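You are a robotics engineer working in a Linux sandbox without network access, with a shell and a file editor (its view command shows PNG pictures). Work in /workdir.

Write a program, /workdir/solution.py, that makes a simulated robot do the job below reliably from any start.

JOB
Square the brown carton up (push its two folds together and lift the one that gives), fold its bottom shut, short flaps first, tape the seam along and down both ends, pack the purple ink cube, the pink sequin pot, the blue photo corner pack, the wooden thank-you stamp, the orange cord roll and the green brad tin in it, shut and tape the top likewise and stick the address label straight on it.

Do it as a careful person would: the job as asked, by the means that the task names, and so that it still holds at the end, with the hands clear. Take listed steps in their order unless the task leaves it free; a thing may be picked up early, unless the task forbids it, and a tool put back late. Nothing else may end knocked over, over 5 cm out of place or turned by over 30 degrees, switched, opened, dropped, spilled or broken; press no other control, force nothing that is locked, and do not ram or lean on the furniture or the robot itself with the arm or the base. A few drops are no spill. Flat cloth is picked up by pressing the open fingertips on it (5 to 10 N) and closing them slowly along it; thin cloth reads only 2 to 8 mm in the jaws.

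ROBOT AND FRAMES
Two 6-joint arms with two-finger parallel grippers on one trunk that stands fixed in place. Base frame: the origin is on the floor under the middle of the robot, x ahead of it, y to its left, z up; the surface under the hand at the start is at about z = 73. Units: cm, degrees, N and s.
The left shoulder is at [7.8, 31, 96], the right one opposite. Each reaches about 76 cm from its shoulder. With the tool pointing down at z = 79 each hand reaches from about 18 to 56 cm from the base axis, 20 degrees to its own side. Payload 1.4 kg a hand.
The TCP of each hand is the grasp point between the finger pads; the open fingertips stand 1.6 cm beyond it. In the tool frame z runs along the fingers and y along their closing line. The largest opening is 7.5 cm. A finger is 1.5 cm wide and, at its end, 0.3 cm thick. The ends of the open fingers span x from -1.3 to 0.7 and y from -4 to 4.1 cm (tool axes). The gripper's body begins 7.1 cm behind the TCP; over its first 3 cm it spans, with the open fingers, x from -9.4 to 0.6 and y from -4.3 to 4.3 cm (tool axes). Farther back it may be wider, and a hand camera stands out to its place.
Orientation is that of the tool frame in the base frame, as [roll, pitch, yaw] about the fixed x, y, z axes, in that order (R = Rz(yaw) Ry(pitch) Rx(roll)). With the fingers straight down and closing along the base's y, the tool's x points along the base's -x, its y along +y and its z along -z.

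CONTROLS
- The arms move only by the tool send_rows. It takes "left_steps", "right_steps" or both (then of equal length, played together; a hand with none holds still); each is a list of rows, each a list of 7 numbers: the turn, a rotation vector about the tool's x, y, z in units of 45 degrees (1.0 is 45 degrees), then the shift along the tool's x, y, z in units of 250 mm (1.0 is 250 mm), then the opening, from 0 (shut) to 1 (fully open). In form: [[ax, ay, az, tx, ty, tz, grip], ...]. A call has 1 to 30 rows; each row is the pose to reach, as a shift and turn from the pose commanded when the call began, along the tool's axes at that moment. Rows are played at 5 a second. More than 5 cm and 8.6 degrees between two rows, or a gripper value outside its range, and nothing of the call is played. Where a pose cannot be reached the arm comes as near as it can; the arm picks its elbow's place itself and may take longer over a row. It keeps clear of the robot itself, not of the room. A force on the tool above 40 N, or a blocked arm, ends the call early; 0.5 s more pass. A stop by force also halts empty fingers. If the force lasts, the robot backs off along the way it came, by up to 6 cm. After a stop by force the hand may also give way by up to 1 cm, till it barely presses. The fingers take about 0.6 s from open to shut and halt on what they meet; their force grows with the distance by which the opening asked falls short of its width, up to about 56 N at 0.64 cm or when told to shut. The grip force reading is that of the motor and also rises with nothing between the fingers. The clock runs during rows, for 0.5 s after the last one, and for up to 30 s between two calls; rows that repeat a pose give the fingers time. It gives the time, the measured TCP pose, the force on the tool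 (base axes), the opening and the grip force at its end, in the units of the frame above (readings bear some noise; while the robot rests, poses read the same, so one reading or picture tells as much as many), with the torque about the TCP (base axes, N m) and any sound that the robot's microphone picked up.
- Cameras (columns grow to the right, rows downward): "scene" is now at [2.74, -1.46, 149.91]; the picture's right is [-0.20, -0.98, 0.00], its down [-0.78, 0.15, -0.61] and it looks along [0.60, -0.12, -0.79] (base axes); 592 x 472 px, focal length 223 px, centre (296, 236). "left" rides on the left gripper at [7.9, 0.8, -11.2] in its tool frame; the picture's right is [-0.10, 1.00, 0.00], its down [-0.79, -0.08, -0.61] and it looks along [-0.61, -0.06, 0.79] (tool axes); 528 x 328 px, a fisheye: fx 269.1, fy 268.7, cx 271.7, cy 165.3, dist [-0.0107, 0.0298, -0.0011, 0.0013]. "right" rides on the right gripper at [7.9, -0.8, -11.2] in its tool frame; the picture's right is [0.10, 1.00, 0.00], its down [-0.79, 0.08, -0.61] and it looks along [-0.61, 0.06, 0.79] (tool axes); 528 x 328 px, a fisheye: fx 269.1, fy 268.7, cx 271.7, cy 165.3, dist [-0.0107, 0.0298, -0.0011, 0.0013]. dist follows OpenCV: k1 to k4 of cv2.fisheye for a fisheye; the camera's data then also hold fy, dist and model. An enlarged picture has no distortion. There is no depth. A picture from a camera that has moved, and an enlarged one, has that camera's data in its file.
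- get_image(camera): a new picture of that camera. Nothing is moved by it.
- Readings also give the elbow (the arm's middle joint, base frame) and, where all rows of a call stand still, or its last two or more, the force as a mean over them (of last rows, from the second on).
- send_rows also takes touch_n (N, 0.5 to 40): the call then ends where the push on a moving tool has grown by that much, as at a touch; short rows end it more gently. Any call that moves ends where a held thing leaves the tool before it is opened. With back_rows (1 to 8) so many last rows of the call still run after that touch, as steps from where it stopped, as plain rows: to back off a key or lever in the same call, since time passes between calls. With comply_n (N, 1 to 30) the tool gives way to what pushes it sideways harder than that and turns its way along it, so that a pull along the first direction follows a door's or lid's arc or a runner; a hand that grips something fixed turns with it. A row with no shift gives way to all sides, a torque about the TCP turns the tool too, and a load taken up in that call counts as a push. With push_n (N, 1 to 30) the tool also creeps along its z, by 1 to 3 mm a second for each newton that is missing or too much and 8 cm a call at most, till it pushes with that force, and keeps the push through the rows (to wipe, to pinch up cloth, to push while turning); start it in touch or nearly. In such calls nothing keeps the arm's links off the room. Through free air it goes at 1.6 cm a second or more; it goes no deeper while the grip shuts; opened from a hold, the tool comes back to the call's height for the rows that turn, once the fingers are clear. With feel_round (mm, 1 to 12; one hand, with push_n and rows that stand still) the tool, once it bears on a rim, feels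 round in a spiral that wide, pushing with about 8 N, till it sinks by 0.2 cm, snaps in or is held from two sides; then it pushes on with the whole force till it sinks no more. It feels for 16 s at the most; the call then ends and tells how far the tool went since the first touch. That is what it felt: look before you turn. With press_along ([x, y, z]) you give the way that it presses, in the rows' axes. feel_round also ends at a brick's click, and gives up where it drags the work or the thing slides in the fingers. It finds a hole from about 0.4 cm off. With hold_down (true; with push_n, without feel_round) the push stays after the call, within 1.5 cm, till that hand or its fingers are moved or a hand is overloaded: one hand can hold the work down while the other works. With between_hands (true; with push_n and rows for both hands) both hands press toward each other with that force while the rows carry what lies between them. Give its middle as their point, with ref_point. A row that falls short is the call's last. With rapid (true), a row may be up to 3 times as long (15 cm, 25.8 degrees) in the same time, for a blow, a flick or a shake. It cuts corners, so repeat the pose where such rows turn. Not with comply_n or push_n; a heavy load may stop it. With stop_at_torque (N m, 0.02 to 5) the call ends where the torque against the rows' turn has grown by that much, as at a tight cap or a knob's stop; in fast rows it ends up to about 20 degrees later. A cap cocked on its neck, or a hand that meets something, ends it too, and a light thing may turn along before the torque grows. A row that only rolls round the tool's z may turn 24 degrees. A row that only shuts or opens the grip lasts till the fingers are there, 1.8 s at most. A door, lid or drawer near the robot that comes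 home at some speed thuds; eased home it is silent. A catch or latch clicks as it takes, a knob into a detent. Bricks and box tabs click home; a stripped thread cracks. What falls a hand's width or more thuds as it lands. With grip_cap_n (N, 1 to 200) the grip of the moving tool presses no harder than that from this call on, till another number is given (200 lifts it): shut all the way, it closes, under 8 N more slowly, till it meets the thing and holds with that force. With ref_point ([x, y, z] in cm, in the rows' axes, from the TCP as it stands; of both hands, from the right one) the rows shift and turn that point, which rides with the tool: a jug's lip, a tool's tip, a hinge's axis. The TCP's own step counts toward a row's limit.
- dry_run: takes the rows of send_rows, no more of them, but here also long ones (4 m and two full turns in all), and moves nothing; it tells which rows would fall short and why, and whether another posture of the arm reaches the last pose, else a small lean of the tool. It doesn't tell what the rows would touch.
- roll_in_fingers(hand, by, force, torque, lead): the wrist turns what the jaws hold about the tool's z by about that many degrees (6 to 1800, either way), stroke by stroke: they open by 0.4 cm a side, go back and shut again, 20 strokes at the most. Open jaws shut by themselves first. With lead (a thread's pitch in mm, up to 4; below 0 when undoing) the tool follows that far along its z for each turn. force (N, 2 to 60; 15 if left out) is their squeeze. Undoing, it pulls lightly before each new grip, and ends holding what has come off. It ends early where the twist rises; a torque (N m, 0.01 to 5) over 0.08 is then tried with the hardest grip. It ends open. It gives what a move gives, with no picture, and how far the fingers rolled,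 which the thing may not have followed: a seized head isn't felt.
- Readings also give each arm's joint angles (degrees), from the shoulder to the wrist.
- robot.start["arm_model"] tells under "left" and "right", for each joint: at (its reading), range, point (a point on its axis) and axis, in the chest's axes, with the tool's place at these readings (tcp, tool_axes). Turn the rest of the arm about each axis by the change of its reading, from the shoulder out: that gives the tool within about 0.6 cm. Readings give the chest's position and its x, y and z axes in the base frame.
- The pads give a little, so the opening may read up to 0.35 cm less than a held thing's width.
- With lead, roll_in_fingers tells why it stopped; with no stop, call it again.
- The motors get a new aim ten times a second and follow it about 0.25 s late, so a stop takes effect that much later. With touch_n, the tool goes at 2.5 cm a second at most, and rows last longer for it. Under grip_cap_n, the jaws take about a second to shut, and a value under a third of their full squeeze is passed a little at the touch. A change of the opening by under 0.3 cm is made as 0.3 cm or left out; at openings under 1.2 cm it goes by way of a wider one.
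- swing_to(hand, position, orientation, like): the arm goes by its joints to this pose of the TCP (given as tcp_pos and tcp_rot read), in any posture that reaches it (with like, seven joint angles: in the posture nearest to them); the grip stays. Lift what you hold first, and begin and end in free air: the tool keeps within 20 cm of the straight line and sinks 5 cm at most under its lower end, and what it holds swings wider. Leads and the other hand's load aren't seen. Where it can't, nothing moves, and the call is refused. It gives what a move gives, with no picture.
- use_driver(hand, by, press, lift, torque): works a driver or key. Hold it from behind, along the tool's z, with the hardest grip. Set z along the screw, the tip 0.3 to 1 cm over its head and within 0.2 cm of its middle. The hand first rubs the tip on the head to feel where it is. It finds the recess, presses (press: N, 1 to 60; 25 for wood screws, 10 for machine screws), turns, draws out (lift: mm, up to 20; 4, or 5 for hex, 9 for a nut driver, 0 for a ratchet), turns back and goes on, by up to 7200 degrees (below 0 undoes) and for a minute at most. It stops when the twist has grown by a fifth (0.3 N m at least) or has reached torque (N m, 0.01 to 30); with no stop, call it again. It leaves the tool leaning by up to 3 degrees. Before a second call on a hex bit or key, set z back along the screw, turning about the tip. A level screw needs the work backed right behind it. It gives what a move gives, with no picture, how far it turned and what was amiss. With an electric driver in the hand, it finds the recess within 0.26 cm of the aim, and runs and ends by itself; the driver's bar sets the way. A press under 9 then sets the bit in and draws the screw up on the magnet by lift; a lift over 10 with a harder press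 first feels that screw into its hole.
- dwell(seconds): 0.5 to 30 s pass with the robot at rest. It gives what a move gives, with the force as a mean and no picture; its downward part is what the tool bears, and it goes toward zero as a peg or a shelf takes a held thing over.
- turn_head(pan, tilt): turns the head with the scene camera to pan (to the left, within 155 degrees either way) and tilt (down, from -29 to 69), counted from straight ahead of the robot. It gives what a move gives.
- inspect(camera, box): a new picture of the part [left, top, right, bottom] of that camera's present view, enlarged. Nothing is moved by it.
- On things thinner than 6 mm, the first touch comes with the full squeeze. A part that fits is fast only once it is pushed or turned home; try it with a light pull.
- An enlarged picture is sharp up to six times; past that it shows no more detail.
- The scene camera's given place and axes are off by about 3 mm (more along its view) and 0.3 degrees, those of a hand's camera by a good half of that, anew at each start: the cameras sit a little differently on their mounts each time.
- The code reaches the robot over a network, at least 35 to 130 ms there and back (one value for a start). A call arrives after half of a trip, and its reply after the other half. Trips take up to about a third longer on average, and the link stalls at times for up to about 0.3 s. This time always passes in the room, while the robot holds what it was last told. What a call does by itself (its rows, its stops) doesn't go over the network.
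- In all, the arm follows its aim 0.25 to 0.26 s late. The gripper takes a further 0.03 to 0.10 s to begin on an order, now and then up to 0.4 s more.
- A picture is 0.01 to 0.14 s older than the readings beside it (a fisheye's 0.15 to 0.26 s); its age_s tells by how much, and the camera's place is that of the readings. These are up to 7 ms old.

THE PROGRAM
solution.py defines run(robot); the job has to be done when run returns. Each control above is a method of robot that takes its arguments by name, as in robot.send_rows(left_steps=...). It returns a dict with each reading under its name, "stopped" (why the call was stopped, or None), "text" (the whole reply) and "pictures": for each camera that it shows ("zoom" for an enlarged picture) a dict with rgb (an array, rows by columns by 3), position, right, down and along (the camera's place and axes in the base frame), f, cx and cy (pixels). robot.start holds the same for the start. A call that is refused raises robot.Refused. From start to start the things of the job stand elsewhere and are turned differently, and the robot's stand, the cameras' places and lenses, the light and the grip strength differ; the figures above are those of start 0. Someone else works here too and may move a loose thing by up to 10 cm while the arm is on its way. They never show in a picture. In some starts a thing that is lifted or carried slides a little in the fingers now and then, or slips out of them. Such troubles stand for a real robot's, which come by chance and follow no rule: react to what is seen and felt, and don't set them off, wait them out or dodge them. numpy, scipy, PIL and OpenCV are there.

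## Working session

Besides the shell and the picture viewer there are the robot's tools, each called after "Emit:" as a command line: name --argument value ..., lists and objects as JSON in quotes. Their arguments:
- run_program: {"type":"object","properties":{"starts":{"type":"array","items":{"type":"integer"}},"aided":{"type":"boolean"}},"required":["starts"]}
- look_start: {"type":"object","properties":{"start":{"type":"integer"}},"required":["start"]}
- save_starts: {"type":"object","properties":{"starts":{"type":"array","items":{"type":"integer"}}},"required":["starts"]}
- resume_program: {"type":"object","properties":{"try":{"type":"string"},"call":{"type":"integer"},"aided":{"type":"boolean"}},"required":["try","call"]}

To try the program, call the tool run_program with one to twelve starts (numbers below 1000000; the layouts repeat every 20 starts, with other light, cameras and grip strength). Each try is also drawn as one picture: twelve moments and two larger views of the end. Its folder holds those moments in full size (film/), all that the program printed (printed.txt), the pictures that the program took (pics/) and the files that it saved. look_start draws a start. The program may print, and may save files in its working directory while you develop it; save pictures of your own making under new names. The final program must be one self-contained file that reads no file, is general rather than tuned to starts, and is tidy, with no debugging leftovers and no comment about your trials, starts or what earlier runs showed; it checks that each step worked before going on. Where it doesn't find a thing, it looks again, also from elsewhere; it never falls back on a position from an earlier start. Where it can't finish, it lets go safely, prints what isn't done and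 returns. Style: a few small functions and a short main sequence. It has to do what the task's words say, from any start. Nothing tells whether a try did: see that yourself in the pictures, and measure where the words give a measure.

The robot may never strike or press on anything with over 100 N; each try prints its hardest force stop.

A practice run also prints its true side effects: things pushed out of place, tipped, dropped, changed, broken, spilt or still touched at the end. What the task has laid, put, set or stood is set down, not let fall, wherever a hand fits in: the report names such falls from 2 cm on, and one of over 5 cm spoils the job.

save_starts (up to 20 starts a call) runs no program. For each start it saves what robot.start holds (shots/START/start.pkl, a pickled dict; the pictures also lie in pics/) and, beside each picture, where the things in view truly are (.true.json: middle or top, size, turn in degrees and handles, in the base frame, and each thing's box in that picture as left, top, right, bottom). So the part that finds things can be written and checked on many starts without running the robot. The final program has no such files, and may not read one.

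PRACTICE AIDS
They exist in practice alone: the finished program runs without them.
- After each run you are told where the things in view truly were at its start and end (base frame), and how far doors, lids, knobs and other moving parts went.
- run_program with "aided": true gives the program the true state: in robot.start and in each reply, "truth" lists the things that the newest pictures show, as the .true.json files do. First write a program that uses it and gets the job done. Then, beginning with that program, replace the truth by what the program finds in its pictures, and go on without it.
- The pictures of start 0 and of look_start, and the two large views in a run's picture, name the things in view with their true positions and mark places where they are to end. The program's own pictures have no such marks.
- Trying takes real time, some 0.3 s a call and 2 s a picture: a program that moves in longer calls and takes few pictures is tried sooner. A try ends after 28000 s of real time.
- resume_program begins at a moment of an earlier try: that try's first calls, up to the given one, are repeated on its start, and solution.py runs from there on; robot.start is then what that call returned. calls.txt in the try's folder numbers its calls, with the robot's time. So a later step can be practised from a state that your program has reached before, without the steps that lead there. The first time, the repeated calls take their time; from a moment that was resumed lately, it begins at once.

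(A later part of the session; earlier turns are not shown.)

```bash
cd /workdir; cat runs/100_start1/log.txt | cut -c1-220 | head -80; echo; cat runs/100_start5/log.txt | cut -c1-220; cat see.py cam.py
```

```text
[0] ==== prepare wall 0 cpu 0
[6]  C[41.7, -12.7, 73.2] yaw-106 tilt0 w 2.0
[6] carton (0, 0) [ 41.1 -13. ] -14.6 skew 0.0 fit [71.] moved [ -2.7   4.  -14.6] err [-0.6 -0.3  1.4]
[6] ==== calibrate wall 19 cpu 1
[47] trim left [ 0.3  0.4  0.6  0.4  0.4  1.1  0.1  0.   0.4 -0.  -0.   0.1 -0.  -0.3 -0. ] 167 good [ 0.  6.  7. 19. 12. 24.  9. 13. 14.  9. 24. 17.] 0.8
[86] trim right [ 0.6  0.4  0.6 -1.4  1.9 -1.7 -0.7 -0.   0.5 -0.1  0.   0.1  0.1  0.  -0. ] 173 good [ 7.  7.  1. 14.  8. 17. 20. 18. 11.  5. 22. 11.] 0.8
[87] ==== move_gun wall 273 cpu 10
[87] easiest right (8, -64, 25) margin 30.0 gap 17.8
[87] easiest right (18,) margin 33.0 gap 5.1
[93] gun 2.2 [ 0.9 -2.   3.9] [46.5, -50.4, 75.9] yaw 2.0 tilt 0 z [73.0, 78.8] [ 45.9 -50.9  73. ] 2.2
[103]  C[41.7, -12.7, 73.2] yaw-106 tilt0 w 2.0
[103] carton (0, 0) [ 41.  -13.3] -15.1 skew 0.0 fit [70.] moved [-0.1 -0.3 -0.4] err [-0.7 -0.6  0.9]
[103] ==== set_up wall 326 cpu 11
[103] ==== square_up wall 326 cpu 11
[103] easiest left (8, 10, 0) margin 16.0 gap 2.7
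[105]  C[41.7, -12.7, 73.2] yaw-106 tilt0 w 2.0
[105] carton (0, 0) [ 41.  -13.2] -14.6 skew 0.0 fit [72.] moved [-0.   0.1  0.5] err [-0.7 -0.5  1.4]
[108] touch l 0.3 0.1 73.7 [-1.2  1.   1.1]
[109] touch l 0.6 0.4 73.4 [-1.9  1.4  0.6]
[110] touch l 0.9 0.2 73.1 [-0.7  0.4 -0.3]
[111] touch l 1.2 0.0 73.1 [ 1.5 -0.5  7. ]
[115]  C[39.8, -19.9, 73.2] yaw-106 tilt0 w 2.0
[115] carton (0, 0) [ 39.  -20.5] -14.1 skew 0.0 fit [48.] moved [-0.1 -0.1  0.9] err [-0.8 -0.6  1.9]
[116]  C[39.8, -19.9, 73.2] yaw-106 tilt0 w 2.0
[116] carton (0, 0) [ 39.  -20.6] -14.0 skew 0.0 fit [47.] moved [-0.1 -0.3  1.1] err [-0.8 -0.7  2. ]
[116] SETBACK the carton is not in view
[119]  C[39.8, -19.9, 73.2] yaw-106 tilt0 w 2.0
[119] carton (0, 0) [ 39.  -20.8] -14.0 skew 0.0 fit [42. 53.] moved [-2.  -7.5  1.1] err [-0.8 -0.9  2. ]
[120]  C[39.8, -19.9, 73.2] yaw-106 tilt0 w 2.0
[120] carton (1, 0) [43.7 20.2] -27.1 skew -3.7 fit [68. 54.] moved [  1.7  42.7 -17.1] err [  3.9  40.1 -11.1]
[120] ==== stand_up wall 360 cpu 12
[120] easiest left (40, 20, 0) margin -27.0 gap -2.4
[120] TIGHT way left -2.9 22
[120] REACH left 48 49 [30.  28.8 90.5] [-40.  28. 132.  83.  30. 127.]
[122] STOPPED ['left hand out of reach, approached as far as the arm can: row 6 (row 6: joint 6 at its end (1 is at the shoulder); short by 1.6 cm and 5.0 degrees)']
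[122] TIGHT way left -3.2 22
[122] REACH left 36 37 [30.  28.8 90.5] [-40.  28. 132.  83.  30. 127.]
[123] STOPPED ['left hand out of reach, approached as far as the arm can: row 24 (row 24: joint 4, 6 at its end (1 is at the shoulder); short by 1.5 cm and 4.0 degrees)']
[123] TIGHT way left -2.7 22
[123] REACH left 36 37 [30.  28.8 90.5] [-40.  28. 132.  83.  30. 127.]
[124] STOPPED ['left hand out of reach, approached as far as the arm can: row 26 (row 26: joint 4, 6 at its end (1 is at the shoulder); short by 1.0 cm and 3.0 degrees)']
[124] SETBACK an arm does not get through
[124] REACH left 9 10 [ 24.8  14.3 106.5] [ -3.   1. 121. 109.  28. 105.]
[125] STOPPED ['left hand out of reach, approached as far as the arm can: row 4 (row 4: joint 4, 6 at its end (1 is at the shoulder); short by 0.6 cm and 0.0 degrees)']
[128]  C[39.8, -19.9, 73.2] yaw-106 tilt0 w 2.0
[128] carton (1, 0) [36.4 23.1] 10.6 skew -5.4 fit [48. 58.] moved [-7.3  2.9 37.7] err [-3.4 43.  26.6]
[129]  C[39.8, -19.9, 73.2] yaw-106 tilt0 w 2.0
[129] carton (1, 0) [30.5  5.6] -91.3 skew 6.8 fit [60. 67.] moved [-13.2 -14.6 -64.2] err [ -9.3  25.5 -75.3]
[129] ==== stand_up wall 403 cpu 14
[129] easiest left (50, 20, 0) margin -26.0 gap 3.8
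[129] REACH left 35 36 [32.1 21.9 90.6] [-11.  47.  94. 108.  55. 113.]
[130] STOPPED ['left hand out of reach, approached as far as the arm can: row 26 (row 26: joint 4 at its end (1 is at the shoulder); short by 0.6 cm and 8.0 degrees)']
[130] REACH left 24 25 [32.1 21.9 90.6] [-11.  47.  94. 108.  55. 113.]
[131] STOPPED ['left hand out of reach, approached as far as the arm can: row 15 (row 15: joint 4 at its end (1 is at the shoulder); short by 0.3 cm and 6.0 degrees)']
[131] REACH left 24 25 [32.1 21.9 90.6] [-11.  47.  94. 108.  55. 113.]
[132] STOPPED ['left hand out of reach, approached as far as the arm can: row 15 (row 15: joint 4 at its end (1 is at the shoulder); short by 0.2 cm and 5.0 degrees)']
[132] SETBACK an arm does not get through
[132] REACH left 9 10 [33.5 24.6 96.9] [-13.  31.  90. 104.  63.  94.]
[133] STOPPED ['left hand out of reach, approached as far as the arm can: row 4 (row 4: joint 4 at its end (1 is at the shoulder); short by 1.1 cm and 0.0 degrees)']
[136]  C[39.8, -19.9, 73.2] yaw-106 tilt0 w 2.0
[136] carton (1, 0) [31.3  6.4] -106.4 skew -13.0 fit [48. 58.] moved [  0.8   0.8 -15.1] err [ -8.5  26.3 -90.4]
[137]  C[39.8, -19.9, 73.2] yaw-106 tilt0 w 2.0
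[137] carton (1, 0) [30.7  5. ] -92.8 skew 6.3 fit [57. 67.] moved [ 0.2 -0.6 -1.6] err [ -9.1  24.9 -76.8]
[137] ==== stand_up wall 438 cpu 16
[137] easiest left (50, 20, 0) margin -26.0 gap 4.9
[137] REACH left 34 35 [32.7 21.3 90.6] [ -9.  49.  91. 110.  55. 113.]
[138] STOPPED ['left hand out of reach, approached as far as the arm can: row 25 (row 25: joint 4 at its end (1 is at the shoulder); short by 0.6 cm and 8.0 degrees)']
[138] REACH left 24 25 [32.7 21.3 90.6] [ -9.  49.  91. 110.  55. 113.]
[139] STOPPED ['left hand out of reach, approached as far as the arm can: row 15 (row 15: joint 4 at its end (1 is at the shoulder); short by 0.3 cm and 6.0 degrees)']
[139] REACH left 24 25 [32.7 21.3 90.6] [ -9.  49.  91. 110.  55. 113.]
[140] STOPPED ['left hand out of reach, approached as far as the arm can: row 14 (row 14: joint 4 at its end (1 is at the shoulder); short by 0.2 cm and 3.0 degrees)']
[140] SETBACK an arm does not get through
[140] REACH left 9 10 [35.1 24.9 96.8] [-13.  33.  85. 104.  63.  93.]
[141] STOPPED ['left hand out of reach, approached as far as the arm can: row 4 (row 4: joint 4 at its end (1 is at the shoulder); short by 1.1 cm and 0.0 degrees)']
[144]  C[39.8, -19.9, 73.2] yaw-106 tilt0 w 2.0
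[144] carton (1, 0) [31.8  6.8] -111.5 skew -9.6 fit [48. 60.] moved [  1.1   1.8 -18.7] err [ -8.   26.7 -95.5]
[144] ==== stand_up wall 469 cpu 17
[144] easiest left (60, 28, 2.5) margin -44.0 gap 8.4
[144] REACH left 24 25 [41.1 20.7 91.2] [ -4.  67.  46. 128.  61. 118.]
[145] STOPPED ['left hand out of reach, approached as far as the arm can: row 14 (row 14: joint 4 at its end (1 is at the shoulder); short by 0.7 cm and 7.0 degrees)']

[0] ==== prepare wall 0 cpu 0
[6]  C[50.6, -16.7, 73.2] yaw-88 tilt0 w 90.0
[6] carton (0, 0) [ 51.  -17.2] 2.1 skew 0.0 fit [78.] moved [ 6.4 -0.2  2.1] err [ 0.4 -0.5  0.1]
[6] ==== calibrate wall 16 cpu 1
[50] trim left [ 0.5  0.7 -0.2  3.1  1.2 -5.9  1.9  0.   0.1  0.  -0.  -0.1  0.  -0.1  0. ] 170 good [15.  0.  3. 14. 10.  5. 19. 24.  9. 14. 21. 17.] 1.0
[89] trim right [-0.8  0.4  0.5 -2.7 -0.9  1.9 -0.4  0.3  0.8  0.1 -0.1 -0.1 -0.1 -0.   0. ] 195 good [20. 10.  8. 10.  0. 16. 13. 17. 26.  8. 18. 18.] 0.9
[90] ==== move_gun wall 302 cpu 10
[90] easiest right (8, -64, 25) margin 28.0 gap 17.9
[90] easiest right (18,) margin 31.0 gap 5.1
[95] gun 2.2 [ 0.  -0.5  2.2] [47.4, -53.3, 75.9] yaw 12.0 tilt 0 z [73.0, 78.8] [ 47.4 -53.1  73. ] 12.6
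[105] easiest right (18,) margin 31.0 gap 5.1
from cam import *


# ---------------------------------------------------------------- finding things

HUB, ROLLER, ROLLER_RADIUS = vec(3.7, .85, 5.3), vec(14.1, -5, 2.85), 1.25


def shades(picture):
    """Images of log brightness, warmth (red over blue) and greenness."""
    red, green, blue = np.log(cv2.GaussianBlur(picture["rgb"].astype(np.float32), (0, 0), .8) + 4).transpose(2, 0, 1)
    return green, red - blue, green - (red + blue) / 2


def sample(image, pixels):
    return ndimage.map_coordinates(image, np.moveaxis(pixels[..., ::-1], -1, 0), order=1, mode="nearest")


def search(score, guess, spread, first=4000, rounds=12):
    """The parameters near guess with the best score(parameters, coarseness), and that score."""
    random = np.random.default_rng(0)
    tried = guess + random.uniform(-1, 1, (first, len(guess))) * spread
    for coarseness in np.geomspace(1, .15, rounds):
        scores = score(tried, coarseness)
        best = tried[np.argsort(-scores)[:20]]
        width = np.minimum(best.std(0), np.asarray(spread) * .2) + np.asarray(spread) * .01 * coarseness
        others = best[random.integers(0, 20, 300) * random.integers(0, 2, 300)]
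        tried = np.concatenate([best, others + random.normal(size=others.shape) * width * random.random((300, 1)) * 2])
    return best[0], score(best[:1], .5)[0]


def contrast(picture, image, points, outward):
    """How clearly the image is higher inside an outline than outside, on average over the outline's points."""
    inner, outer = (sample(image, project(picture, points + s * outward)) for s in (-1, 1))
    return np.tanh(inner - outer).mean(-1)


def ring(first=0, last=345, count=24):
    return rot(Z, np.linspace(first, last, count)) @ X


def find_rectangle(picture, image, z, half, guess, spread, sides=(0, 1, 2, 3), band=1.6, first=12000):
    """(x, y, yaw) of a level rectangle that is higher in the image than its surroundings by 1, and how well it fits."""
    outward = np.repeat(vec(-X, Y, X, -Y)[list(sides)], 12, 0)
    outline = (outward + np.cross(Z, outward) * np.tile(np.linspace(-.9, .9, 12), len(sides))[:, None]) * (*half, 0)

    def score(poses, coarseness):
        places, turns = np.column_stack([poses[:, :2], np.full(len(poses), z)])[:, None], rot(Z, -poses[:, 2])
        return contrast(picture, image, places + outline @ turns, band * coarseness * outward @ turns)

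    return search(score, guess, spread, first)


def blobs(mask, least):
    """The pixels (column, row) of each connected part of the mask, the largest first."""
    labels, count = ndimage.label(ndimage.binary_opening(mask))
    sizes = np.bincount(labels.ravel(), minlength=2)[1:]
    return [np.argwhere(labels == i + 1)[:, ::-1].astype(float) for i in np.argsort(-sizes) if sizes[i] >= least]


def find_gun(picture):
    """Origin and axes of the tape gun on the table, from its teal hub and handle, or None."""
    _, warmth, greenness = shades(picture)
    scale = picture["f"] / np.linalg.norm(at_height(picture, vec(296, 236), TABLE) - picture["position"])
    parts = blobs((warmth < -.55) & (greenness > .12), 6 * scale ** 2)
    for handle, hub in itertools.permutations(parts[:5], 2):
        outlines = [cv2.convexHull(at_height(picture, part, z)[:, :2].astype(np.float32))
                    for part, z in ((handle, TABLE + 3.0), (hub, TABLE + 5.4))]
        (middle, size, _), (centre, width, _) = (cv2.minAreaRect(outline) for outline in outlines)
        span = vec(*centre, 0) - vec(*middle, 0)
        if max(size) > 12 and 5 < min(width) <= max(width) < 9 and 11 < np.linalg.norm(span) < 15:
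            axes = rot(Z, heading(span) - 11.4)
            return vec(*centre, TABLE) - axes @ vec(3.7, .85, 0), axes
    return None


def fit_pose(picture, outlines, origin, axes, spread):
    """Origin and axes, near these, at which a thing's outlines (image, points, outward) fit best, and how well."""
    def moved(changes):
        return origin + changes[..., :3], Rotation.from_rotvec(changes[..., 3:], degrees=True).as_matrix() @ axes

    def score(changes, coarseness):
        origins, turned = moved(changes)
        turned = turned.transpose(0, 2, 1)
        fits = [contrast(picture, image, origins[:, None] + points @ turned, outward @ turned * coarseness)
                for image, points, outward in outlines]
        return np.mean(fits, 0) - ((changes / spread) ** 2).sum(1) * .009

    change, fit = search(score, np.zeros(6), spread, 12000, 24)
    note("pose", change, fit * 100)
    return *moved(change), fit


def find_held_gun(picture, origin, axes):
    """Origin and axes of the gun in the hand, which are near these, from the outlines of its hub, tape and roller."""
    light, warmth, _ = shades(picture)
    rim = unit(np.cross((origin + axes @ ROLLER - picture["position"]) @ axes, Z))
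    rim, span = rim * np.sign(rim[0]), np.linspace(vec(10.5, -.65, 2.85), vec(13, -5.55, 2.85), 10)
    outlines = [(warmth / .6, HUB + 3.85 * ring(), -ring())] * 2
    outlines += [(-light / .5, ROLLER + 2.45 * Z + 1.2 * ring(), ring()),
                 (warmth / .5, span + 2.42 * Z, Z[None]), (warmth / .5, span - 2.42 * Z, -Z[None]),
                 (warmth / .5, ROLLER + 1.27 * rim + np.linspace(-2, 2, 10)[:, None] * Z, rim[None])]
    origin, axes, fit = fit_pose(picture, outlines, origin, axes, (2.5, 2.5, 2.5, 5.5, 5.5, 5.5))
    if fit < .45:
        raise Failed("the tape gun is not seen in the hand")
    return origin, axes


def find_label(picture, guess, spread):
    """Middle and axes of the label on its feeder; x runs along the label, away from its free end."""
    (x, y, yaw), fit = find_rectangle(picture, shades(picture)[0] / .6, TABLE + 7.5, (5.7, 3.8), guess, spread, band=.9)
    if fit < .55:
        raise Failed("the label is not in view")
    return vec(x, y, TABLE + 7.5), rot(Z, yaw)


class Room:
    """The table and the things round the carton."""

    def __init__(self, picture):
        light, warmth, _ = shades(picture)
        grid = np.stack(np.meshgrid(np.arange(15, 60, .25), np.arange(-70, 30), [TABLE], indexing="ij"), -1)[:, :, 0]
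        profile = np.median(sample(light, project(picture, grid)), 1)
        self.edge = 16.3 + np.argmax(profile[4:] - profile[:-4]) / 4
        usual = np.percentile(sample(warmth, project(picture, grid[grid[:, 0, 0] > self.edge])), 40)
        self.gun = find_gun(picture)
        if not self.gun:
            raise Failed("the tape gun is not in view")
        self.label = find_label(picture, vec(self.edge + 28, 12, 0), (14, 18, 35))
        (x, y, yaw), _ = find_rectangle(picture, -light / .6, TABLE + .8, (7.9, 11.6), vec(self.edge + 13, 16, 0), (12, 18, 90), first=24000)
        self.tray = block((x, y, TABLE), (7.9, 11.6, 1), rot(Z, yaw))
        coolness = np.maximum(usual + .03 - warmth, 0) / .12
        (x, y, yaw), _ = find_rectangle(picture, coolness, TABLE, (2, 21), vec(self.edge + 42, -18, 0), (12, 22, 30), (0, 0, 0, 1, 3), 1.2)
        leaning = rot(Z, yaw) @ rot(Y, 30)
        self.card = block(vec(x, y, TABLE) + leaning @ vec(-.1, 0, 13.8), (2, 22, 16), leaning)
        self.packed, self.gun_there = False, True

    def blocks(self):
        """What the arms have to keep clear of, but for the carton."""
        (label, along), (tray, half, across, _) = self.label, self.tray
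        things = [block((self.edge + 50, 0, TABLE - 10), (51, 100, 10)), *BODY,
                  block((80, 66, 100), (50, 20, 50)), self.card,
                  block(label + along @ vec(2.6, 0, -3.8), (5.9, 6, 3.8), along), block(label, (5.7, 3.8, .1), along),
                  self.tray, block(tray, (6.1, 10, 1 if self.packed else 3.4), across)]
        if self.gun_there:
            origin, axes = self.gun
            things += [block(origin + axes @ vec(3.7, .85, 2.7), (5, 2.1, 2.8), axes @ rot(Z, a)) for a in (0, 45, 90, 135)]
            things += [block(origin + axes @ vec(-8.9, -1.7, 2.9), (6.5, 1.2, 1.7), axes),
                       block(origin + axes @ vec(12, -2.5, 2.8), (4.5, 1.5, 2.8), axes @ rot(Z, -55))]
        return things
from core import *


# ---------------------------------------------------------------- cameras

def project(picture, points):
    """Pixels (column, row) of points."""
    d = points - picture["position"]
    across, ahead = np.stack([d @ picture["right"], d @ picture["down"]], -1), (d @ picture["along"])[..., None]
    if "dist" not in picture:
        return vec(picture["cx"], picture["cy"]) + picture["f"] * across / ahead
    angle = np.arctan2(np.linalg.norm(across, axis=-1, keepdims=True), ahead)
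    radius = angle * np.polyval([*picture["dist"][::-1], 1], angle ** 2)
    return vec(picture["cx"], picture["cy"]) + unit(across) * radius * (picture["f"], picture["fy"])


def carried(picture, old, new):
    """The picture with its camera taken along from an old pose of the hand to a new one."""
    turn = new[1] @ old[1].T
    return dict(picture, position=new[0] + turn @ (picture["position"] - old[0]),
                **{axis: turn @ picture[axis] for axis in ("right", "down", "along")})


def at_height(picture, pixels, z):
    """The points at height z that these pixels show."""
    across = (pixels - vec(picture["cx"], picture["cy"])) / picture["f"]
    rays = across @ np.array([picture["right"], picture["down"]]) + picture["along"]
    return picture["position"] + rays * (z - picture["position"][2]) / rays[..., 2:]


def corners(middle, half, axes=np.eye(3)):
    return middle + (np.array(list(itertools.product((-1, 1), repeat=3))) * half) @ axes.T


class Eye:
    """The head camera, aimed at the table."""

    def __init__(self, arms, pan, tilt):
        self.arms = arms
        arms.call("turn_head", pan=pan, tilt=tilt)
        self.whole = arms.call("get_image", camera="scene")["pictures"]["scene"]

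    def look(self, points):
        """An enlarged picture that holds these points."""
        size = vec(*self.whole["rgb"].shape[1::-1])
        pixels = project(self.whole, points)
        low, high = pixels.min(0), pixels.max(0)
        half = size * np.clip(((high - low) / size).max(), 1 / 6, 1) / 2
        middle = np.clip((low + high) / 2, half, size - half)
        box = np.concatenate([middle - half, middle + half]).round().astype(int).tolist()
        return self.arms.call("inspect", camera="scene", box=box)["pictures"]["zoom"]
```

```bash
cd /workdir && ls runs/100_start5/pics | tail -5; ls runs/100_start17/pics | tail -4; ls runs/100_start1/pics | tail -22; cat mont.py
```

```text
130_zoom.png
131_zoom.json
131_zoom.png
132_zoom.json
132_zoom.png
133_zoom.json
133_zoom.png
134_zoom.json
134_zoom.png
147_zoom.json
147_zoom.png
148_zoom.json
148_zoom.png
158_zoom.json
158_zoom.png
159_zoom.json
159_zoom.png
167_zoom.json
167_zoom.png
168_zoom.json
168_zoom.png
177_zoom.json
177_zoom.png
184_zoom.json
184_zoom.png
185_zoom.json
185_zoom.png
186_zoom.json
186_zoom.png
201_zoom.json
201_zoom.png
import sys, numpy as np
from PIL import Image, ImageDraw
out=sys.argv[1]; cols=int(sys.argv[2]); sc=float(sys.argv[3]); fs=sys.argv[4:]
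ims=[Image.open(f).convert('RGB') for f in fs]
ims=[i.resize((int(i.width*sc),int(i.height*sc)),Image.LANCZOS) for i in ims]
w=max(i.width for i in ims); h=max(i.height for i in ims)
rows=(len(ims)+cols-1)//cols
M=Image.new('RGB',(w*cols,h*rows))
for k,i in enumerate(ims):
    ImageDraw.Draw(i).text((3,3),fs[k].split('/')[-1][:-4],fill=(0,255,0))
    M.paste(i,(k%cols*w,k//cols*h))
M.save(out)
```

```bash
cd /workdir && cut -c1-200 runs/100_start9/log.txt | awk 'NR>8' | head -190
```

```text
[97] gun 2.2 [-2.6  2.1  0.5] [51.0, -56.2, 75.9] yaw -2.0 tilt 0 z [73.0, 78.8] [ 51.3 -57.   73. ] -1.3
[107]  C[55.2, -14.0, 73.2] yaw-112 tilt0 w 90.0
[107] carton (0, 0) [ 55.7 -14.8] -22.1 skew 0.0 fit [96.] moved [ 0.  -0.3 -0.1] err [ 0.5 -0.8 -0.1]
[107] ==== set_up wall 345 cpu 11
[107] ==== square_up wall 345 cpu 11
[107] easiest left (-8, 42, 90) margin 18.0 gap 1.3
[110]  C[55.2, -14.0, 73.2] yaw-112 tilt0 w 2.0
[110] carton (0, 0) [ 55.8 -14.8] -22.2 skew 0.0 fit [90.] moved [ 0.1 -0.  -0.1] err [ 0.6 -0.8 -0.2]
[113] touch l 0.3 0.3 73.8 [-1.1  0.1  0.4]
[114] touch l 0.6 0.3 73.5 [-0.6  0.2  0. ]
[115] touch l 0.9 0.1 73.4 [-2.5  1.   3.1]
[116] touch l 1.2 0.1 73.3 [-7.7  2.1  6.9]
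[120]  C[52.6, -20.9, 73.2] yaw-112 tilt0 w 2.0
[120] carton (0, 0) [ 53.2 -21.7] -21.7 skew 0.0 fit [72.] moved [ 0.2 -0.2  0.3] err [ 0.6 -0.8  0.3]
[120] easiest left (0, 35, 40) margin 38.0 gap 1.6
[120] easiest right (0, 20, 20) margin 53.0 gap 3.4
[123]  C[52.6, -20.9, 73.2] yaw-112 tilt0 w 2.0
[123] carton (0, 0) [ 53.1 -21.7] -21.4 skew 0.0 fit [92.] moved [-0.1  0.   0.3] err [ 0.5 -0.8  0.6]
[126] touch l 0.3 0.3 73.6 [-2.   1.   1.2]
[127] touch l 0.6 0.1 73.4 [0.  1.2 1.9]
[128] touch l 0.9 0.1 73.4 [-3.8  2.4  3.1]
[129] touch l 1.2 0.1 73.3 [-6.8  6.4  7.5]
[130] touch r 0.3 0.2 73.7 [0.  0.3 0.7]
[131] touch r 0.6 0.3 73.4 [-0.3 -1.   1.5]
[132] touch r 0.9 0.2 73.2 [-0.5 -0.8  4.1]
[133] touch r 1.2 0.1 73.1 [-3.4  0.1  9.9]
[139] meet 0.0 -0.0 [ 0.1 -0.1 -0.4] [-4.8  6.3  7.1]
[140] meet 0.1 -0.0 [ 1.7 -1.4 -0.5] [-4.9  7.   7.9]
[141] meet 0.4 -0.1 [ 0.9 -2.5  0.3] [-5.2  6.5  7.5]
[142] meet 0.7 -0.1 [ 0.1 -1.6  0.5] [-5.7  6.6  7.7]
[143] 9.5 [-2.1 -9.6 -0.4] [-0.3  9.5  6.4] 76.4
[144] 20.2 [ -4.6 -10.6   2.6] [1.3 8.8 6.1] 78.7
[145] 31.8 [-1.  -3.7 -0.4] [0.7 9.1 7.2] 82.8
[146] 58.0 [-1.8 -2.6  0.3] [0.8 9.2 8. ] 87.2
[146] span 32.3
[148] 98 r [ 50.  -30.   88.5] err [ 0.3 -0.8 -0.2] rerr [-2.6 -0.6 -0.2] F [-2.5 -2.2  0.8] o 7.5
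[148]  C[49.8, -22.8, 74.1] yaw-98 tilt3 w 107.6
[152] press r [ 50.  -29.7  87.9] err [ 0.2 -0.5  0.2] rerr [-1.8 -0.5 -0.2] F [ 0.4 -1.7  3. ] o 7.5
[152]  C[50.0, -23.0, 74.0] yaw-97 tilt4 w 111.7
[155] lean 99.5 111.4 [ 0.  -1.7  0.7] 4.0
[156] lean 104.0 116.6 [-0.2 -0.2  3.6] 3.5
[157] lean 108.5 120.9 [-0.2 -0.7  1.9] 2.9
[158] lean 113.0 125.2 [ 0.4 -1.6  2. ] 2.4
[159] lean 117.5 129.8 [ 0.5 -0.8  1.4] 1.7
[160] lean 122.0 134.3 [ 0.7 -1.1  1.6] 1.0
[161] lean 126.5 135.0 [-3.5 -3.4  9.8] 0.6
[162] lean 131.0 135.0 [-5.2 -6.8 20.5] 0.4
[163] lean 135.5 135.1 [-5.3 -6.4 25.4] 0.2
[164]  C[51.2, -19.6, 73.2] yaw-89 tilt0 w 135.0
[167]  C[49.4, -20.0, 73.2] yaw-91 tilt0 w 92.8
[167] carton (1, 0) [ 50.3 -20.2] -1.3 skew 4.5 fit [82. 41.] moved [-0.7  2.3  8.7] err [ 0.9 -0.2 -0.3]
[167] ==== stand_up wall 527 cpu 13
[167] easiest left (40, 20, 0) margin 15.0 gap 4.2
[171] STOPPED stopped in row 3 (left hand): the held thing left the tool; the commanded pose is now the measured one
[171] 0.6
[171]  C[48.9, -19.9, 73.4] yaw-91 tilt2 bbf=-10 w 92.3
[172] [ 1.3  1.1 -2.8]
[172]  C[41.0, -17.8, 78.3] yaw-90 tilt24 w 91.5
[173] [-0.4 -0.7 -0.2]
[173]  C[25.7, -14.7, 87.6] yaw-89 tilt74 w 91.2
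[174] [-1.8  2.4 -1.4]
[174]  C[25.4, -14.6, 86.4] yaw-88 tilt75 w 91.2
[175] [-3.4  2.8 -1.3]
[175]  C[32.6, -14.7, 85.7] yaw-89 tilt90 bbf=3 w 89.7
[176]  C[32.6, -14.7, 85.6] yaw-89 tilt90 w 89.4
[178]  C[32.6, -14.7, 85.6] yaw-89 tilt90 w 89.4
[178] carton (2, 0) [ 40.9 -15.3] 0.9 skew -3.0 fit [82. 62.] moved [-0.4  0.1 -0. ] err [ 0.7 -0.8 -0.1]
[178] ==== seal wall 564 cpu 14
[178] ==== fold_short_flaps wall 564 cpu 14
[178] easiest left (0,) margin 31.0 gap 2.6
[178] easiest right (4,) margin 16.0 gap 2.1
[195] 90 [ 0.6 -0.3  4. ] [ 1.1 -2.7  4.2] [ 0.2 -0.7  0. ] [-0.2  0.7 -0.1]
[195]  C[32.6, -14.9, 85.6] yaw-88 tilt90 rbf=97 lbf=98 w 88.1
[202] 140 [ 1.8 -3.7  1.7] [0.  1.9 2.5] [-0.2  0.9 -0.3] [ 0.1 -0.7 -0.3]
[202]  C[32.6, -14.9, 85.6] yaw-88 tilt90 rbf=145 lbf=145 w 88.1
[210]  C[32.6, -14.9, 85.6] yaw-88 tilt90 rbf=88 w 88.1
[210] carton (2, 180) [ 40.8 -15.3] 2.8 skew -3.3 fit [77. 68.] moved [-0.1  0.   1.9] err [ 0.6 -0.7  0.8]
[210] ==== slide wall 681 cpu 15
[210] easiest left (40, 6) margin 30.0 gap 11.6
[218]  C[36.4, -21.9, 85.6] yaw-53 tilt90 rbf=88 w 90.0
[218] carton (2, 180) [ 43.3 -17.9] 37.8 skew -3.1 fit [88. 88.] moved [0.  0.6 0.8] err [ 0.8 -0.6  0.8]
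[218] ==== fold_and_tape wall 716 cpu 16
[218] easiest right (0, 0) margin 5.0 gap 16.9
[223] -10 [-0.7 -0.7  1.7] [0.7 0.2 0.7] [ 0.1 -0.   0.1] [-0.  0. -0.] C[36.4, -21.9, 85.6] -53.0 90 
[224] -4 [ 0.6 -0.6  0. ] [-1.5  1.2 -1.2] [-0.1 -0.1 -0.2] [ 0.2 -0.1  0. ] C[36.4, -21.9, 85.6] -53.0 90 
[225] 1 [ 0.6 -1.6 -1.1] [-2.3 -0.9 -0.2] [ 0.1 -0.  -0.2] [ 0. -0. -0.] C[36.4, -21.9, 85.6] -53.0 90 
[226] 6 [ 1.5 -1.3  1.1] [-3.1  1.4  0.4] [ 0.3 -0.   0.1] [-0.3 -0.   0. ] C[36.4, -21.9, 85.6] -53.0 90 
[227] 11 [ 2.6 -0.7 -0.1] [-3.6  0.1  6.1] [ 0.4 -0.   0.2] [-0.4 -0.   0. ] C[36.4, -21.9, 85.6] -53.0 90 f6 b6
[228] 16 [ 2.4 -2.1  1. ] [-1.8  0.3 14.4] [ 0.5 -0.   0.3] [-0.5 -0.   0.1] C[36.3, -22.0, 85.6] -53.0 90 f10 b9
[229] 21 [3.6 2.  5.1] [-3.7 -0.7  9.6] [ 0.5 -0.   0.4] [-0.5 -0.   0.1] C[36.3, -22.0, 85.6] -53.0 90 f16 b13
[230] 27 [4.4 4.  7.8] [-2.4  0.1  7.6] [ 0.2 -0.1  0.5] [ 0.1 -0.1 -0.1] C[36.1, -22.1, 85.6] -53.0 90 f29 b19
[231] 34 [2.4 7.4 8.1] [-3.1 -1.6  6.4] [-0.2 -0.2  0.3] [ 0.2 -0.2 -0.1] C[36.2, -22.2, 85.6] -53.0 90 f36 b29
[232] 42 [1.4 2.8 6.7] [-2.1 -1.7  4.9] [-0.4 -0.2  0.1] [-0.   0.  -0.2] C[36.6, -22.1, 85.6] -53.0 90 f41 b42
[233] 50 [2.3 0.8 5.7] [-4.3 -0.3  3.1] [-0.2 -0.2  0.2] [-0.5  0.2 -0.1] C[36.8, -22.0, 85.6] -53.0 90 f42 b50
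[234] 59 [3.6 1.1 4.8] [-5.6  0.1  4.4] [ 0.  -0.2  0.4] [-1.2  0.3 -0.2] C[36.9, -21.9, 85.6] -53.0 90 f45 b57
[235] 68 [5.1 4.4 9.6] [-5.5  1.   5.8] [ 0.5 -0.4  0.9] [-2.   0.3 -0.3] C[37.0, -21.8, 85.6] -53.0 90 f48 b60
[236] 76 [ 7.6  6.8 15.7] [-7.8 -0.4  7.9] [ 0.5 -0.7  1.3] [-2.8  0.6 -0.2] C[36.9, -22.0, 85.6] -53.0 90 f53 b61
[237] 83 [ 3.5 -2.   6.4] [-3.9 -0.1 12.7] [ 0.  -0.5  0.1] [-3.   0.6 -0.2] C[36.6, -22.2, 85.6] -53.0 90 f74 b84
[238] 88 [ 2.9 -1.8  7.6] [-3.7 -0.3 12.2] [-0.  -0.3  0.3] [-2.8  0.6 -0.3] C[36.6, -22.1, 85.6] -53.0 90 f88 b88
[239] 90 [ 3.9 -1.4  9.5] [-4.5 -1.6 11.7] [-0.1 -0.2  0.3] [-2.7  0.6 -0.1] C[36.7, -22.1, 85.6] -53.0 90 f88 b90
[239] ==== hold wall 770 cpu 16
[240] easiest left (5.5, 0, 58) margin 68.0 gap 1.9
[240] TIGHT way left -0.0 0
[245] press 0 [ 0. -0.  0.] [ 0.2 -0.3  0.4] [-0.7  0.4  3.4] C[37.5, -21.5, 85.6] -53.0 90 f90 b46
[246] press 7.0 [-1.4  1.9 -3. ] [ 0.1 -0.3  0. ] [-0.3  0.5 10.3] C[37.5, -21.5, 85.6] -53.0 90 f90 b46
[247] press 14.0 [-3.   4.  -5.6] [-0.1 -0.2 -0.4] [-0.2  0.5 16.2] C[37.5, -21.5, 85.6] -53.0 90 f90 b45
[248] press 18.1 [-3.9  5.3 -7. ] [-0.2 -0.  -1. ] [-0.3 -0.2 19.9] C[37.6, -21.4, 85.6] -53.0 90 f90 b45
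[249] press 19.5 [-4.3  5.8 -7.5] [-0.2  0.2 -1.3] [ 0.2 -0.7 21.2] C[37.7, -21.3, 85.6] -53.0 90 f90 b45
[252]  C[37.3, -21.6, 85.6] yaw-53 tilt90 lbf=90 fbf=90 bbf=44 rbf=90 w 87.9
[252] carton (2, 360) [ 44.1 -17.5] 37.4 skew -3.0 fit [69.] moved [ 0.8  0.4 -0.4] err [ 0.7 -0.5  0.4]
[252] ==== gun wall 821 cpu 17
[256] gun 2.2 [0.  0.1 2.5] [40.1, -63.0, 75.9] yaw 22.0 tilt 0 z [73.0, 78.8] [ 40.4 -63.7  73. ] 21.7
[258] ==== tape wall 850 cpu 17
[261] -15 2 err [-0.1  0.1  0.2] true [  0.2 -14.8   2. ] F [-0. -0. -0.] C[37.2, -21.7, 85.6] -53.0 90 f9
[262] pose [-0.7  0.1  0.1  1.   0.3  1.4] 84.8
[262] roller seen [ -0.7 -14.3   2.4] true [  0.2 -14.8   2. ]
[263] -15 -4.8 err [ 0.1 -0.   0.2] true [  0.9 -15.8  -5.1] F [-1. -0.  1.] C[37.2, -21.7, 85.6] -53.0 90 f9
[264] -14 -4.8 err [-0.  -0.1 -0.3] true [  0.8 -14.8  -5.7] F [ 1. -3.  1.] C[37.2, -21.7, 85.6] -53.0 90 f9
[265] -12.6 -4.8 err [0.  0.5 0.1] true [  0.8 -12.9  -5.3] F [ 1. -4.  1.] C[37.2, -21.7, 85.6] -53.0 90 f9
[266] -12.6 -4.8 err [-0.1  0.8 -0. ] true [  0.7 -12.9  -5.4] F [ 1. -7.  0.] C[37.2, -21.7, 85.6] -53.0 90 f9
[267] -12.6 -4.8 err [ 0.   0.2 -0.2] true [  0.8 -12.8  -5.5] F [ 1. -7.  1.] C[37.2, -21.7, 85.6] -53.0 90 f9
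[268] -12.6 -4.0 err [-0.   0.2 -0.3] true [  0.8 -12.8  -4.9] F [-1. -7. -1.] C[37.2, -21.7, 85.6] -53.0 90 f9
[269] -12.6 -3.2 err [-0.   0.1 -0.1] true [  0.7 -12.8  -3.9] F [-0. -5. -2.] C[37.2, -21.7, 85.6] -53.0 90 f9
[270] -12.6 -2.4 err [-0.   0.1 -0. ] true [  0.6 -12.9  -3.1] F [ 0. -6. -2.] C[37.2, -21.7, 85.6] -53.0 90 f9
[271] -12.6 -1.6 err [ 0.   0.1 -0.1] true [  0.7 -13.   -2.3] F [-1. -5. -2.] C[37.2, -21.7, 85.6] -53.0 90 f9
[272] -12.6 -0.8 err [-0.   0.1 -0.1] true [  0.6 -12.9  -1.5] F [-1. -6. -3.] C[37.2, -21.7, 85.6] -53.0 90 f9
[273] -15 -0.8 err [ 0.2 -0.1  0.6] true [  1.  -14.8  -0.7] F [-1.  1.  1.] C[37.2, -21.7, 85.6] -53.0 90 f9
[273] SETBACK the tape does not take on the carton's end
[285]  C[36.8, -21.4, 85.6] yaw-54 tilt90 fbf=53 rbf=88 w 90.0
[285] carton (2, 360) [ 43.8 -17.6] 36.8 skew -1.8 fit [76. 75.] moved [-0.3 -0.  -0.6] err [ 0.8 -0.7  0.8]
[285] ==== fold_and_tape wall 961 cpu 18
[285] easiest right (0, 0) margin 5.0 gap 16.9
[290] -10 [-0.3 -0.4  0.8] [ 0.6 -0.2  0.5] [-0.  -0.1  0.1] [ 0. -0.  0.] C[36.8, -21.4, 85.6] -54.0 90 b40 f53
[291] -4 [0.5 1.6 0.1] [-2.1  1.3 -1.2] [ 0.  -0.1 -0.3] [-0.  -0.1 -0.1] C[36.8, -21.4, 85.6] -54.0 90 b40 f53
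[292] 1 [ 0.8 -2.1  0.2] [-0.8  0.5 -0.4] [ 0.  -0.1 -0. ] [ 0.1 -0.1  0.1] C[36.8, -21.4, 85.6] -54.0 90 b40 f53
[293] 6 [0.4 0.1 0.4] [-1.8  0.3 -1.3] [ 0.   0.1 -0.2] [-0.1  0.1 -0.1] C[36.8, -21.4, 85.6] -54.0 90 b40 f53
[294] 11 [ 0.3 -2.1  0.3] [-2.3  0.5 -1.1] [-0.1  0.   0. ] [-0.1  0.  -0.3] C[36.8, -21.4, 85.6] -54.0 90 f53 b40
[295] 16 [-0.2 -0.4 -0.6] [-2.   0.7 -1. ] [ 0.   0.1 -0. ] [-0.1  0.1 -0.6] C[36.8, -21.4, 85.6] -54.0 90 f53 b40
[296] 21 [ 0.5 -1.4  0.6] [-2.7  1.1 -0.8] [-0.1 -0.1  0.2] [-0.2 -0.1 -0.8] C[36.8, -21.4, 85.6] -54.0 90 f53 b40
[297] 27 [-0.9 -1.8 -0.1] [-2.3  0.9 -0.3] [0.1 0.  0. ] [-0.4  0.  -1. ] C[36.8, -21.4, 85.6] -54.0 90 f53 b40
[298] 34 [-0.1 -2.5 -0.3] [-1.2 -0.1  1. ] [-0.1  0.1  0. ] [-0.6  0.1 -1.1] C[36.8, -21.4, 85.6] -54.0 90 f53 b40
[299] 42 [ 0.2 -0.7  0.8] [-2.1  1.3  0.2] [-0.  -0.   0.2] [-0.7  0.  -1.3] C[36.8, -21.4, 85.6] -54.0 90 f53 b40
[300] 50 [-0.2  0.3  2. ] [-1.   0.6  1.3] [ 0.1 -0.2  0.2] [-1.  -0.  -1.4] C[36.8, -21.4, 85.6] -54.0 90 f55 b47
[301] 59 [-0.3  1.3  2.7] [-1.2 -0.8  2.8] [ 0.2 -0.3  0.4] [-1.2 -0.  -1.2] C[36.7, -21.5, 85.6] -54.0 90 f64 b55
[302] 68 [1.5 0.2 4. ] [-1.8  0.5  2.7] [ 0.2 -0.3  0.5] [-1.3 -0.  -1.1] C[36.7, -21.5, 85.6] -54.0 90 f74 b65
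[303] 76 [0.9 0.1 3.4] [-0.9  0.2  5.3] [ 0.1 -0.3  0.6] [-1.5  0.  -0.6] C[36.7, -21.5, 85.6] -54.0 90 f79 b72
[304] 83 [-0.   1.1  6.2] [-0.2 -0.5  6.3] [ 0.  -0.2  0.4] [-1.6  0.  -0.3] C[36.7, -21.5, 85.6] -54.0 90 f84 b82
[305] 88 [0.3 2.1 7.1] [ 1.6 -1.2  8.7] [ 0.  -0.3  0.4] [-1.6  0.  -0.2] C[36.7, -21.5, 85.6] -54.0 90 f90 b88
[306] 90 [-0.   2.5  8.4] [ 0.7 -1.8  6.9] [-0.  -0.3  0.4] [-1.6  0.  -0.1] C[36.7, -21.5, 85.6] -54.0 90 f90 b90
[306] ==== hold wall 1006 cpu 18
[307] easiest left (5.5, 0, 54) margin 73.0 gap 1.8
[307] TIGHT way left 0.2 0
[312] press 0 [0. 0. 0.] [ 0.2 -0.4  0.6] [0.  0.6 5.3] C[36.6, -21.5, 85.6] -54.0 90 f90 b88
[313] press 7.0 [-1.4  1.8 -2.7] [-0.  -0.3  0. ] [-0.2 -0.8 11.2] C[36.6, -21.5, 85.6] -54.0 90 f90 b90
[314] press 14.0 [-2.9  3.9 -5.1] [-0.3 -0.  -0.5] [-0.2 -1.1 17. ] C[36.6, -21.5, 85.6] -54.0 90 f90 b90
[315] press 17.5 [-3.8  4.9 -6.2] [-0.5  0.1 -1. ] [-0.2  0.6 19.1] C[36.6, -21.5, 85.6] -54.0 90 f90 b90
[316] press 19.5 [-4.2  5.6 -6.8] [-0.6  0.2 -1.2] [ 0.  -0.2 22. ] C[36.6, -21.5, 85.6] -54.0 90 f90 b90
[319]  C[36.6, -21.5, 85.6] yaw-54 tilt90 lbf=90 fbf=90 bbf=90 rbf=90 w 87.4
[319] carton (2, 360) [ 43.7 -17.6] 36.3 skew -3.4 fit [72.] moved [-0.2 -0.1 -0.5] err [ 0.9 -0.6  0.3]
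[319] ==== gun wall 1049 cpu 19
[323] gun 2.2 [ 0.2 -0.3  1.4] [40.0, -62.7, 75.9] yaw 21.0 tilt 0 z [73.0, 78.8] [ 40.4 -63.4  73. ] 20.2
[325] ==== tape wall 1075 cpu 19
[328] -15 2 err [-0.  -0.3  0. ] true [  0.6 -15.5   1.8] F [-0. -1.  1.] C[36.6, -21.5, 85.6] -54.0 90 f9
[329] pose [-1.3  0.1  0.4 -0.5 -1.7  0.9] 84.1
[329] roller seen [ -0.2 -14.9   2.2] true [  0.6 -15.5   1.8]
[330] -15 -4.8 err [0.1 0.1 0.3] true [  1.5 -15.5  -5. ] F [-0. -0.  1.] C[36.6, -21.5, 85.6] -54.0 90 f9
[331] -14 -4.8 err [-0.   0.1 -0.3] true [  1.5 -14.6  -5.7] F [ 2. -2.  0.] C[36.6, -21.5, 85.6] -54.0 90 f9
[332] -12.6 -4.8 err [-0.1  0.4  0.1] true [  1.4 -13.   -5.3] F [ 2. -4.  0.] C[36.6, -21.5, 85.6] -54.0 90 f9
[333] -12.6 -4.8 err [-0.1  0.7  0. ] true [  1.4 -13.   -5.4] F [-1. -5.  1.] C[36.6, -21.5, 85.6] -54.0 90 f9
[334] -12.6 -4.8 err [ 0.1  0.2 -0.2] true [  1.6 -12.9  -5.6] F [ 2. -9.  2.] C[36.7, -21.5, 85.6] -54.0 90 f9
[335] -12.6 -4.0 err [ 0.   0.1 -0.1] true [  1.4 -12.9  -4.7] F [-1. -4. -2.] heard: rip C[36.7, -21.5, 85.6] -54.0 90 f9
[336] -12.6 -3.2 err [ 0.   0.1 -0.1] true [  1.4 -12.9  -3.9] F [-0. -6. -2.] heard: rip C[36.7, -21.5, 85.6] -54.0 90 f9
[337] -12.6 -2.4 err [ 0.   0.2 -0.1] true [  1.4 -12.9  -3.1] F [-0. -5. -2.] C[36.7, -21.5, 85.6] -54.0 90 f9
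[338] -12.6 -1.6 err [-0.   0.2  0. ] true [  1.4 -12.9  -2.2] F [-0. -6. -1.] C[36.7, -21.5, 85.6] -54.0 90 f9
[339] -12.6 -0.8 err [-0.   0.2 -0.1] true [  1.3 -12.9  -1.6] F [-0. -6. -2.] heard: rip C[36.7, -21.5, 85.6] -54.0 90 f9
[340] -12.6 0 err [ 0.1 -0.1  0.1] true [  1.5 -13.   -0.6] F [ 0. -3. -0.] C[36.7, -21.5, 85.6] -54.0 90 f9
[341] -12.6 2.8 err [0.1 0.5 0.4] true [  1.5 -12.    2.6] F [-0.  1. -1.] C[36.7, -21.5, 85.6] -54.0 90 f9
[342] -9.8 2.8 err [-0.2  0.5  0.1] true [ 1.1 -9.3  2.2] F [ 1. -2.  1.] C[36.7, -21.5, 85.6] -54.0 90 f9
[343] -9.8 1.2 err [0.1 0.3 0.3] true [ 1.4 -9.4  1.1] F [-0. -1.  6.] heard: rip C[36.7, -21.5, 85.6] -54.0 90 f9
[344] -9.8 1.2 err [0.1 0.1 0.1] true [ 1.5 -9.4  1.1] F [0. 2. 6.] C[36.7, -21.5, 85.6] -54.0 90 f9
[345] -8.6 1.2 err [0.1 0.4 0.2] true [ 1.5 -8.   1.2] F [ 0. -2. 10.] heard: rip C[36.7, -21.5, 85.6] -54.0 90 f9
[346] -7.2 1.2 err [-0.   0.1  0.2] true [ 1.3 -6.8  1.2] F [ 0. -2. 10.] C[36.7, -21.5, 85.6] -54.0 90 f9
[347] -5.8 1.2 err [ 0.  -0.   0.2] true [ 1.4 -5.7  1.1] F [ 2. -3.  9.] C[36.7, -21.5, 85.6] -54.0 90 f9
[348] -4.4 1.2 err [-0.1  0.2  0.2] true [ 1.3 -4.2  1.1] F [ 1. -2. 10.] heard: rip C[36.7, -21.5, 85.6] -54.0 90 f9
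[349] -3.0 1.2 err [0.  0.1 0.2] true [ 1.5 -2.7  1.2] F [ 0. -2.  9.] heard: rip C[36.7, -21.5, 85.6] -54.0 90 f9
[350] -1.6 1.2 err [ 0.1 -0.2  0.2] true [ 1.4 -1.7  1.2] F [ 0. -3. 10.] heard: rip C[36.7, -21.5, 85.6] -54.0 90 f9
[351] easiest left (8.5, -110, 36, -150) margin 34.0 gap 1.5
[356] press 0 [ 0. -0.  0.] [-0.1 -0.3  1.1] [-4.1  1.7  4.2] C[36.7, -21.5, 85.6] -54.0 90 b90 f90
[357] press 7.0 [ 0.2  0.7 -2.3] [-0.  -0.2  0.8] [ 1.   0.1 12. ] C[36.6, -21.5, 85.6] -54.0 90 b90 f90
[358] press 11.2 [ 0.3  1.2 -3.6] [-0.1 -0.2  0.7] [ 0.1  0.6 18.5] C[36.6, -21.5, 85.6] -54.0 90 b90 f90
```

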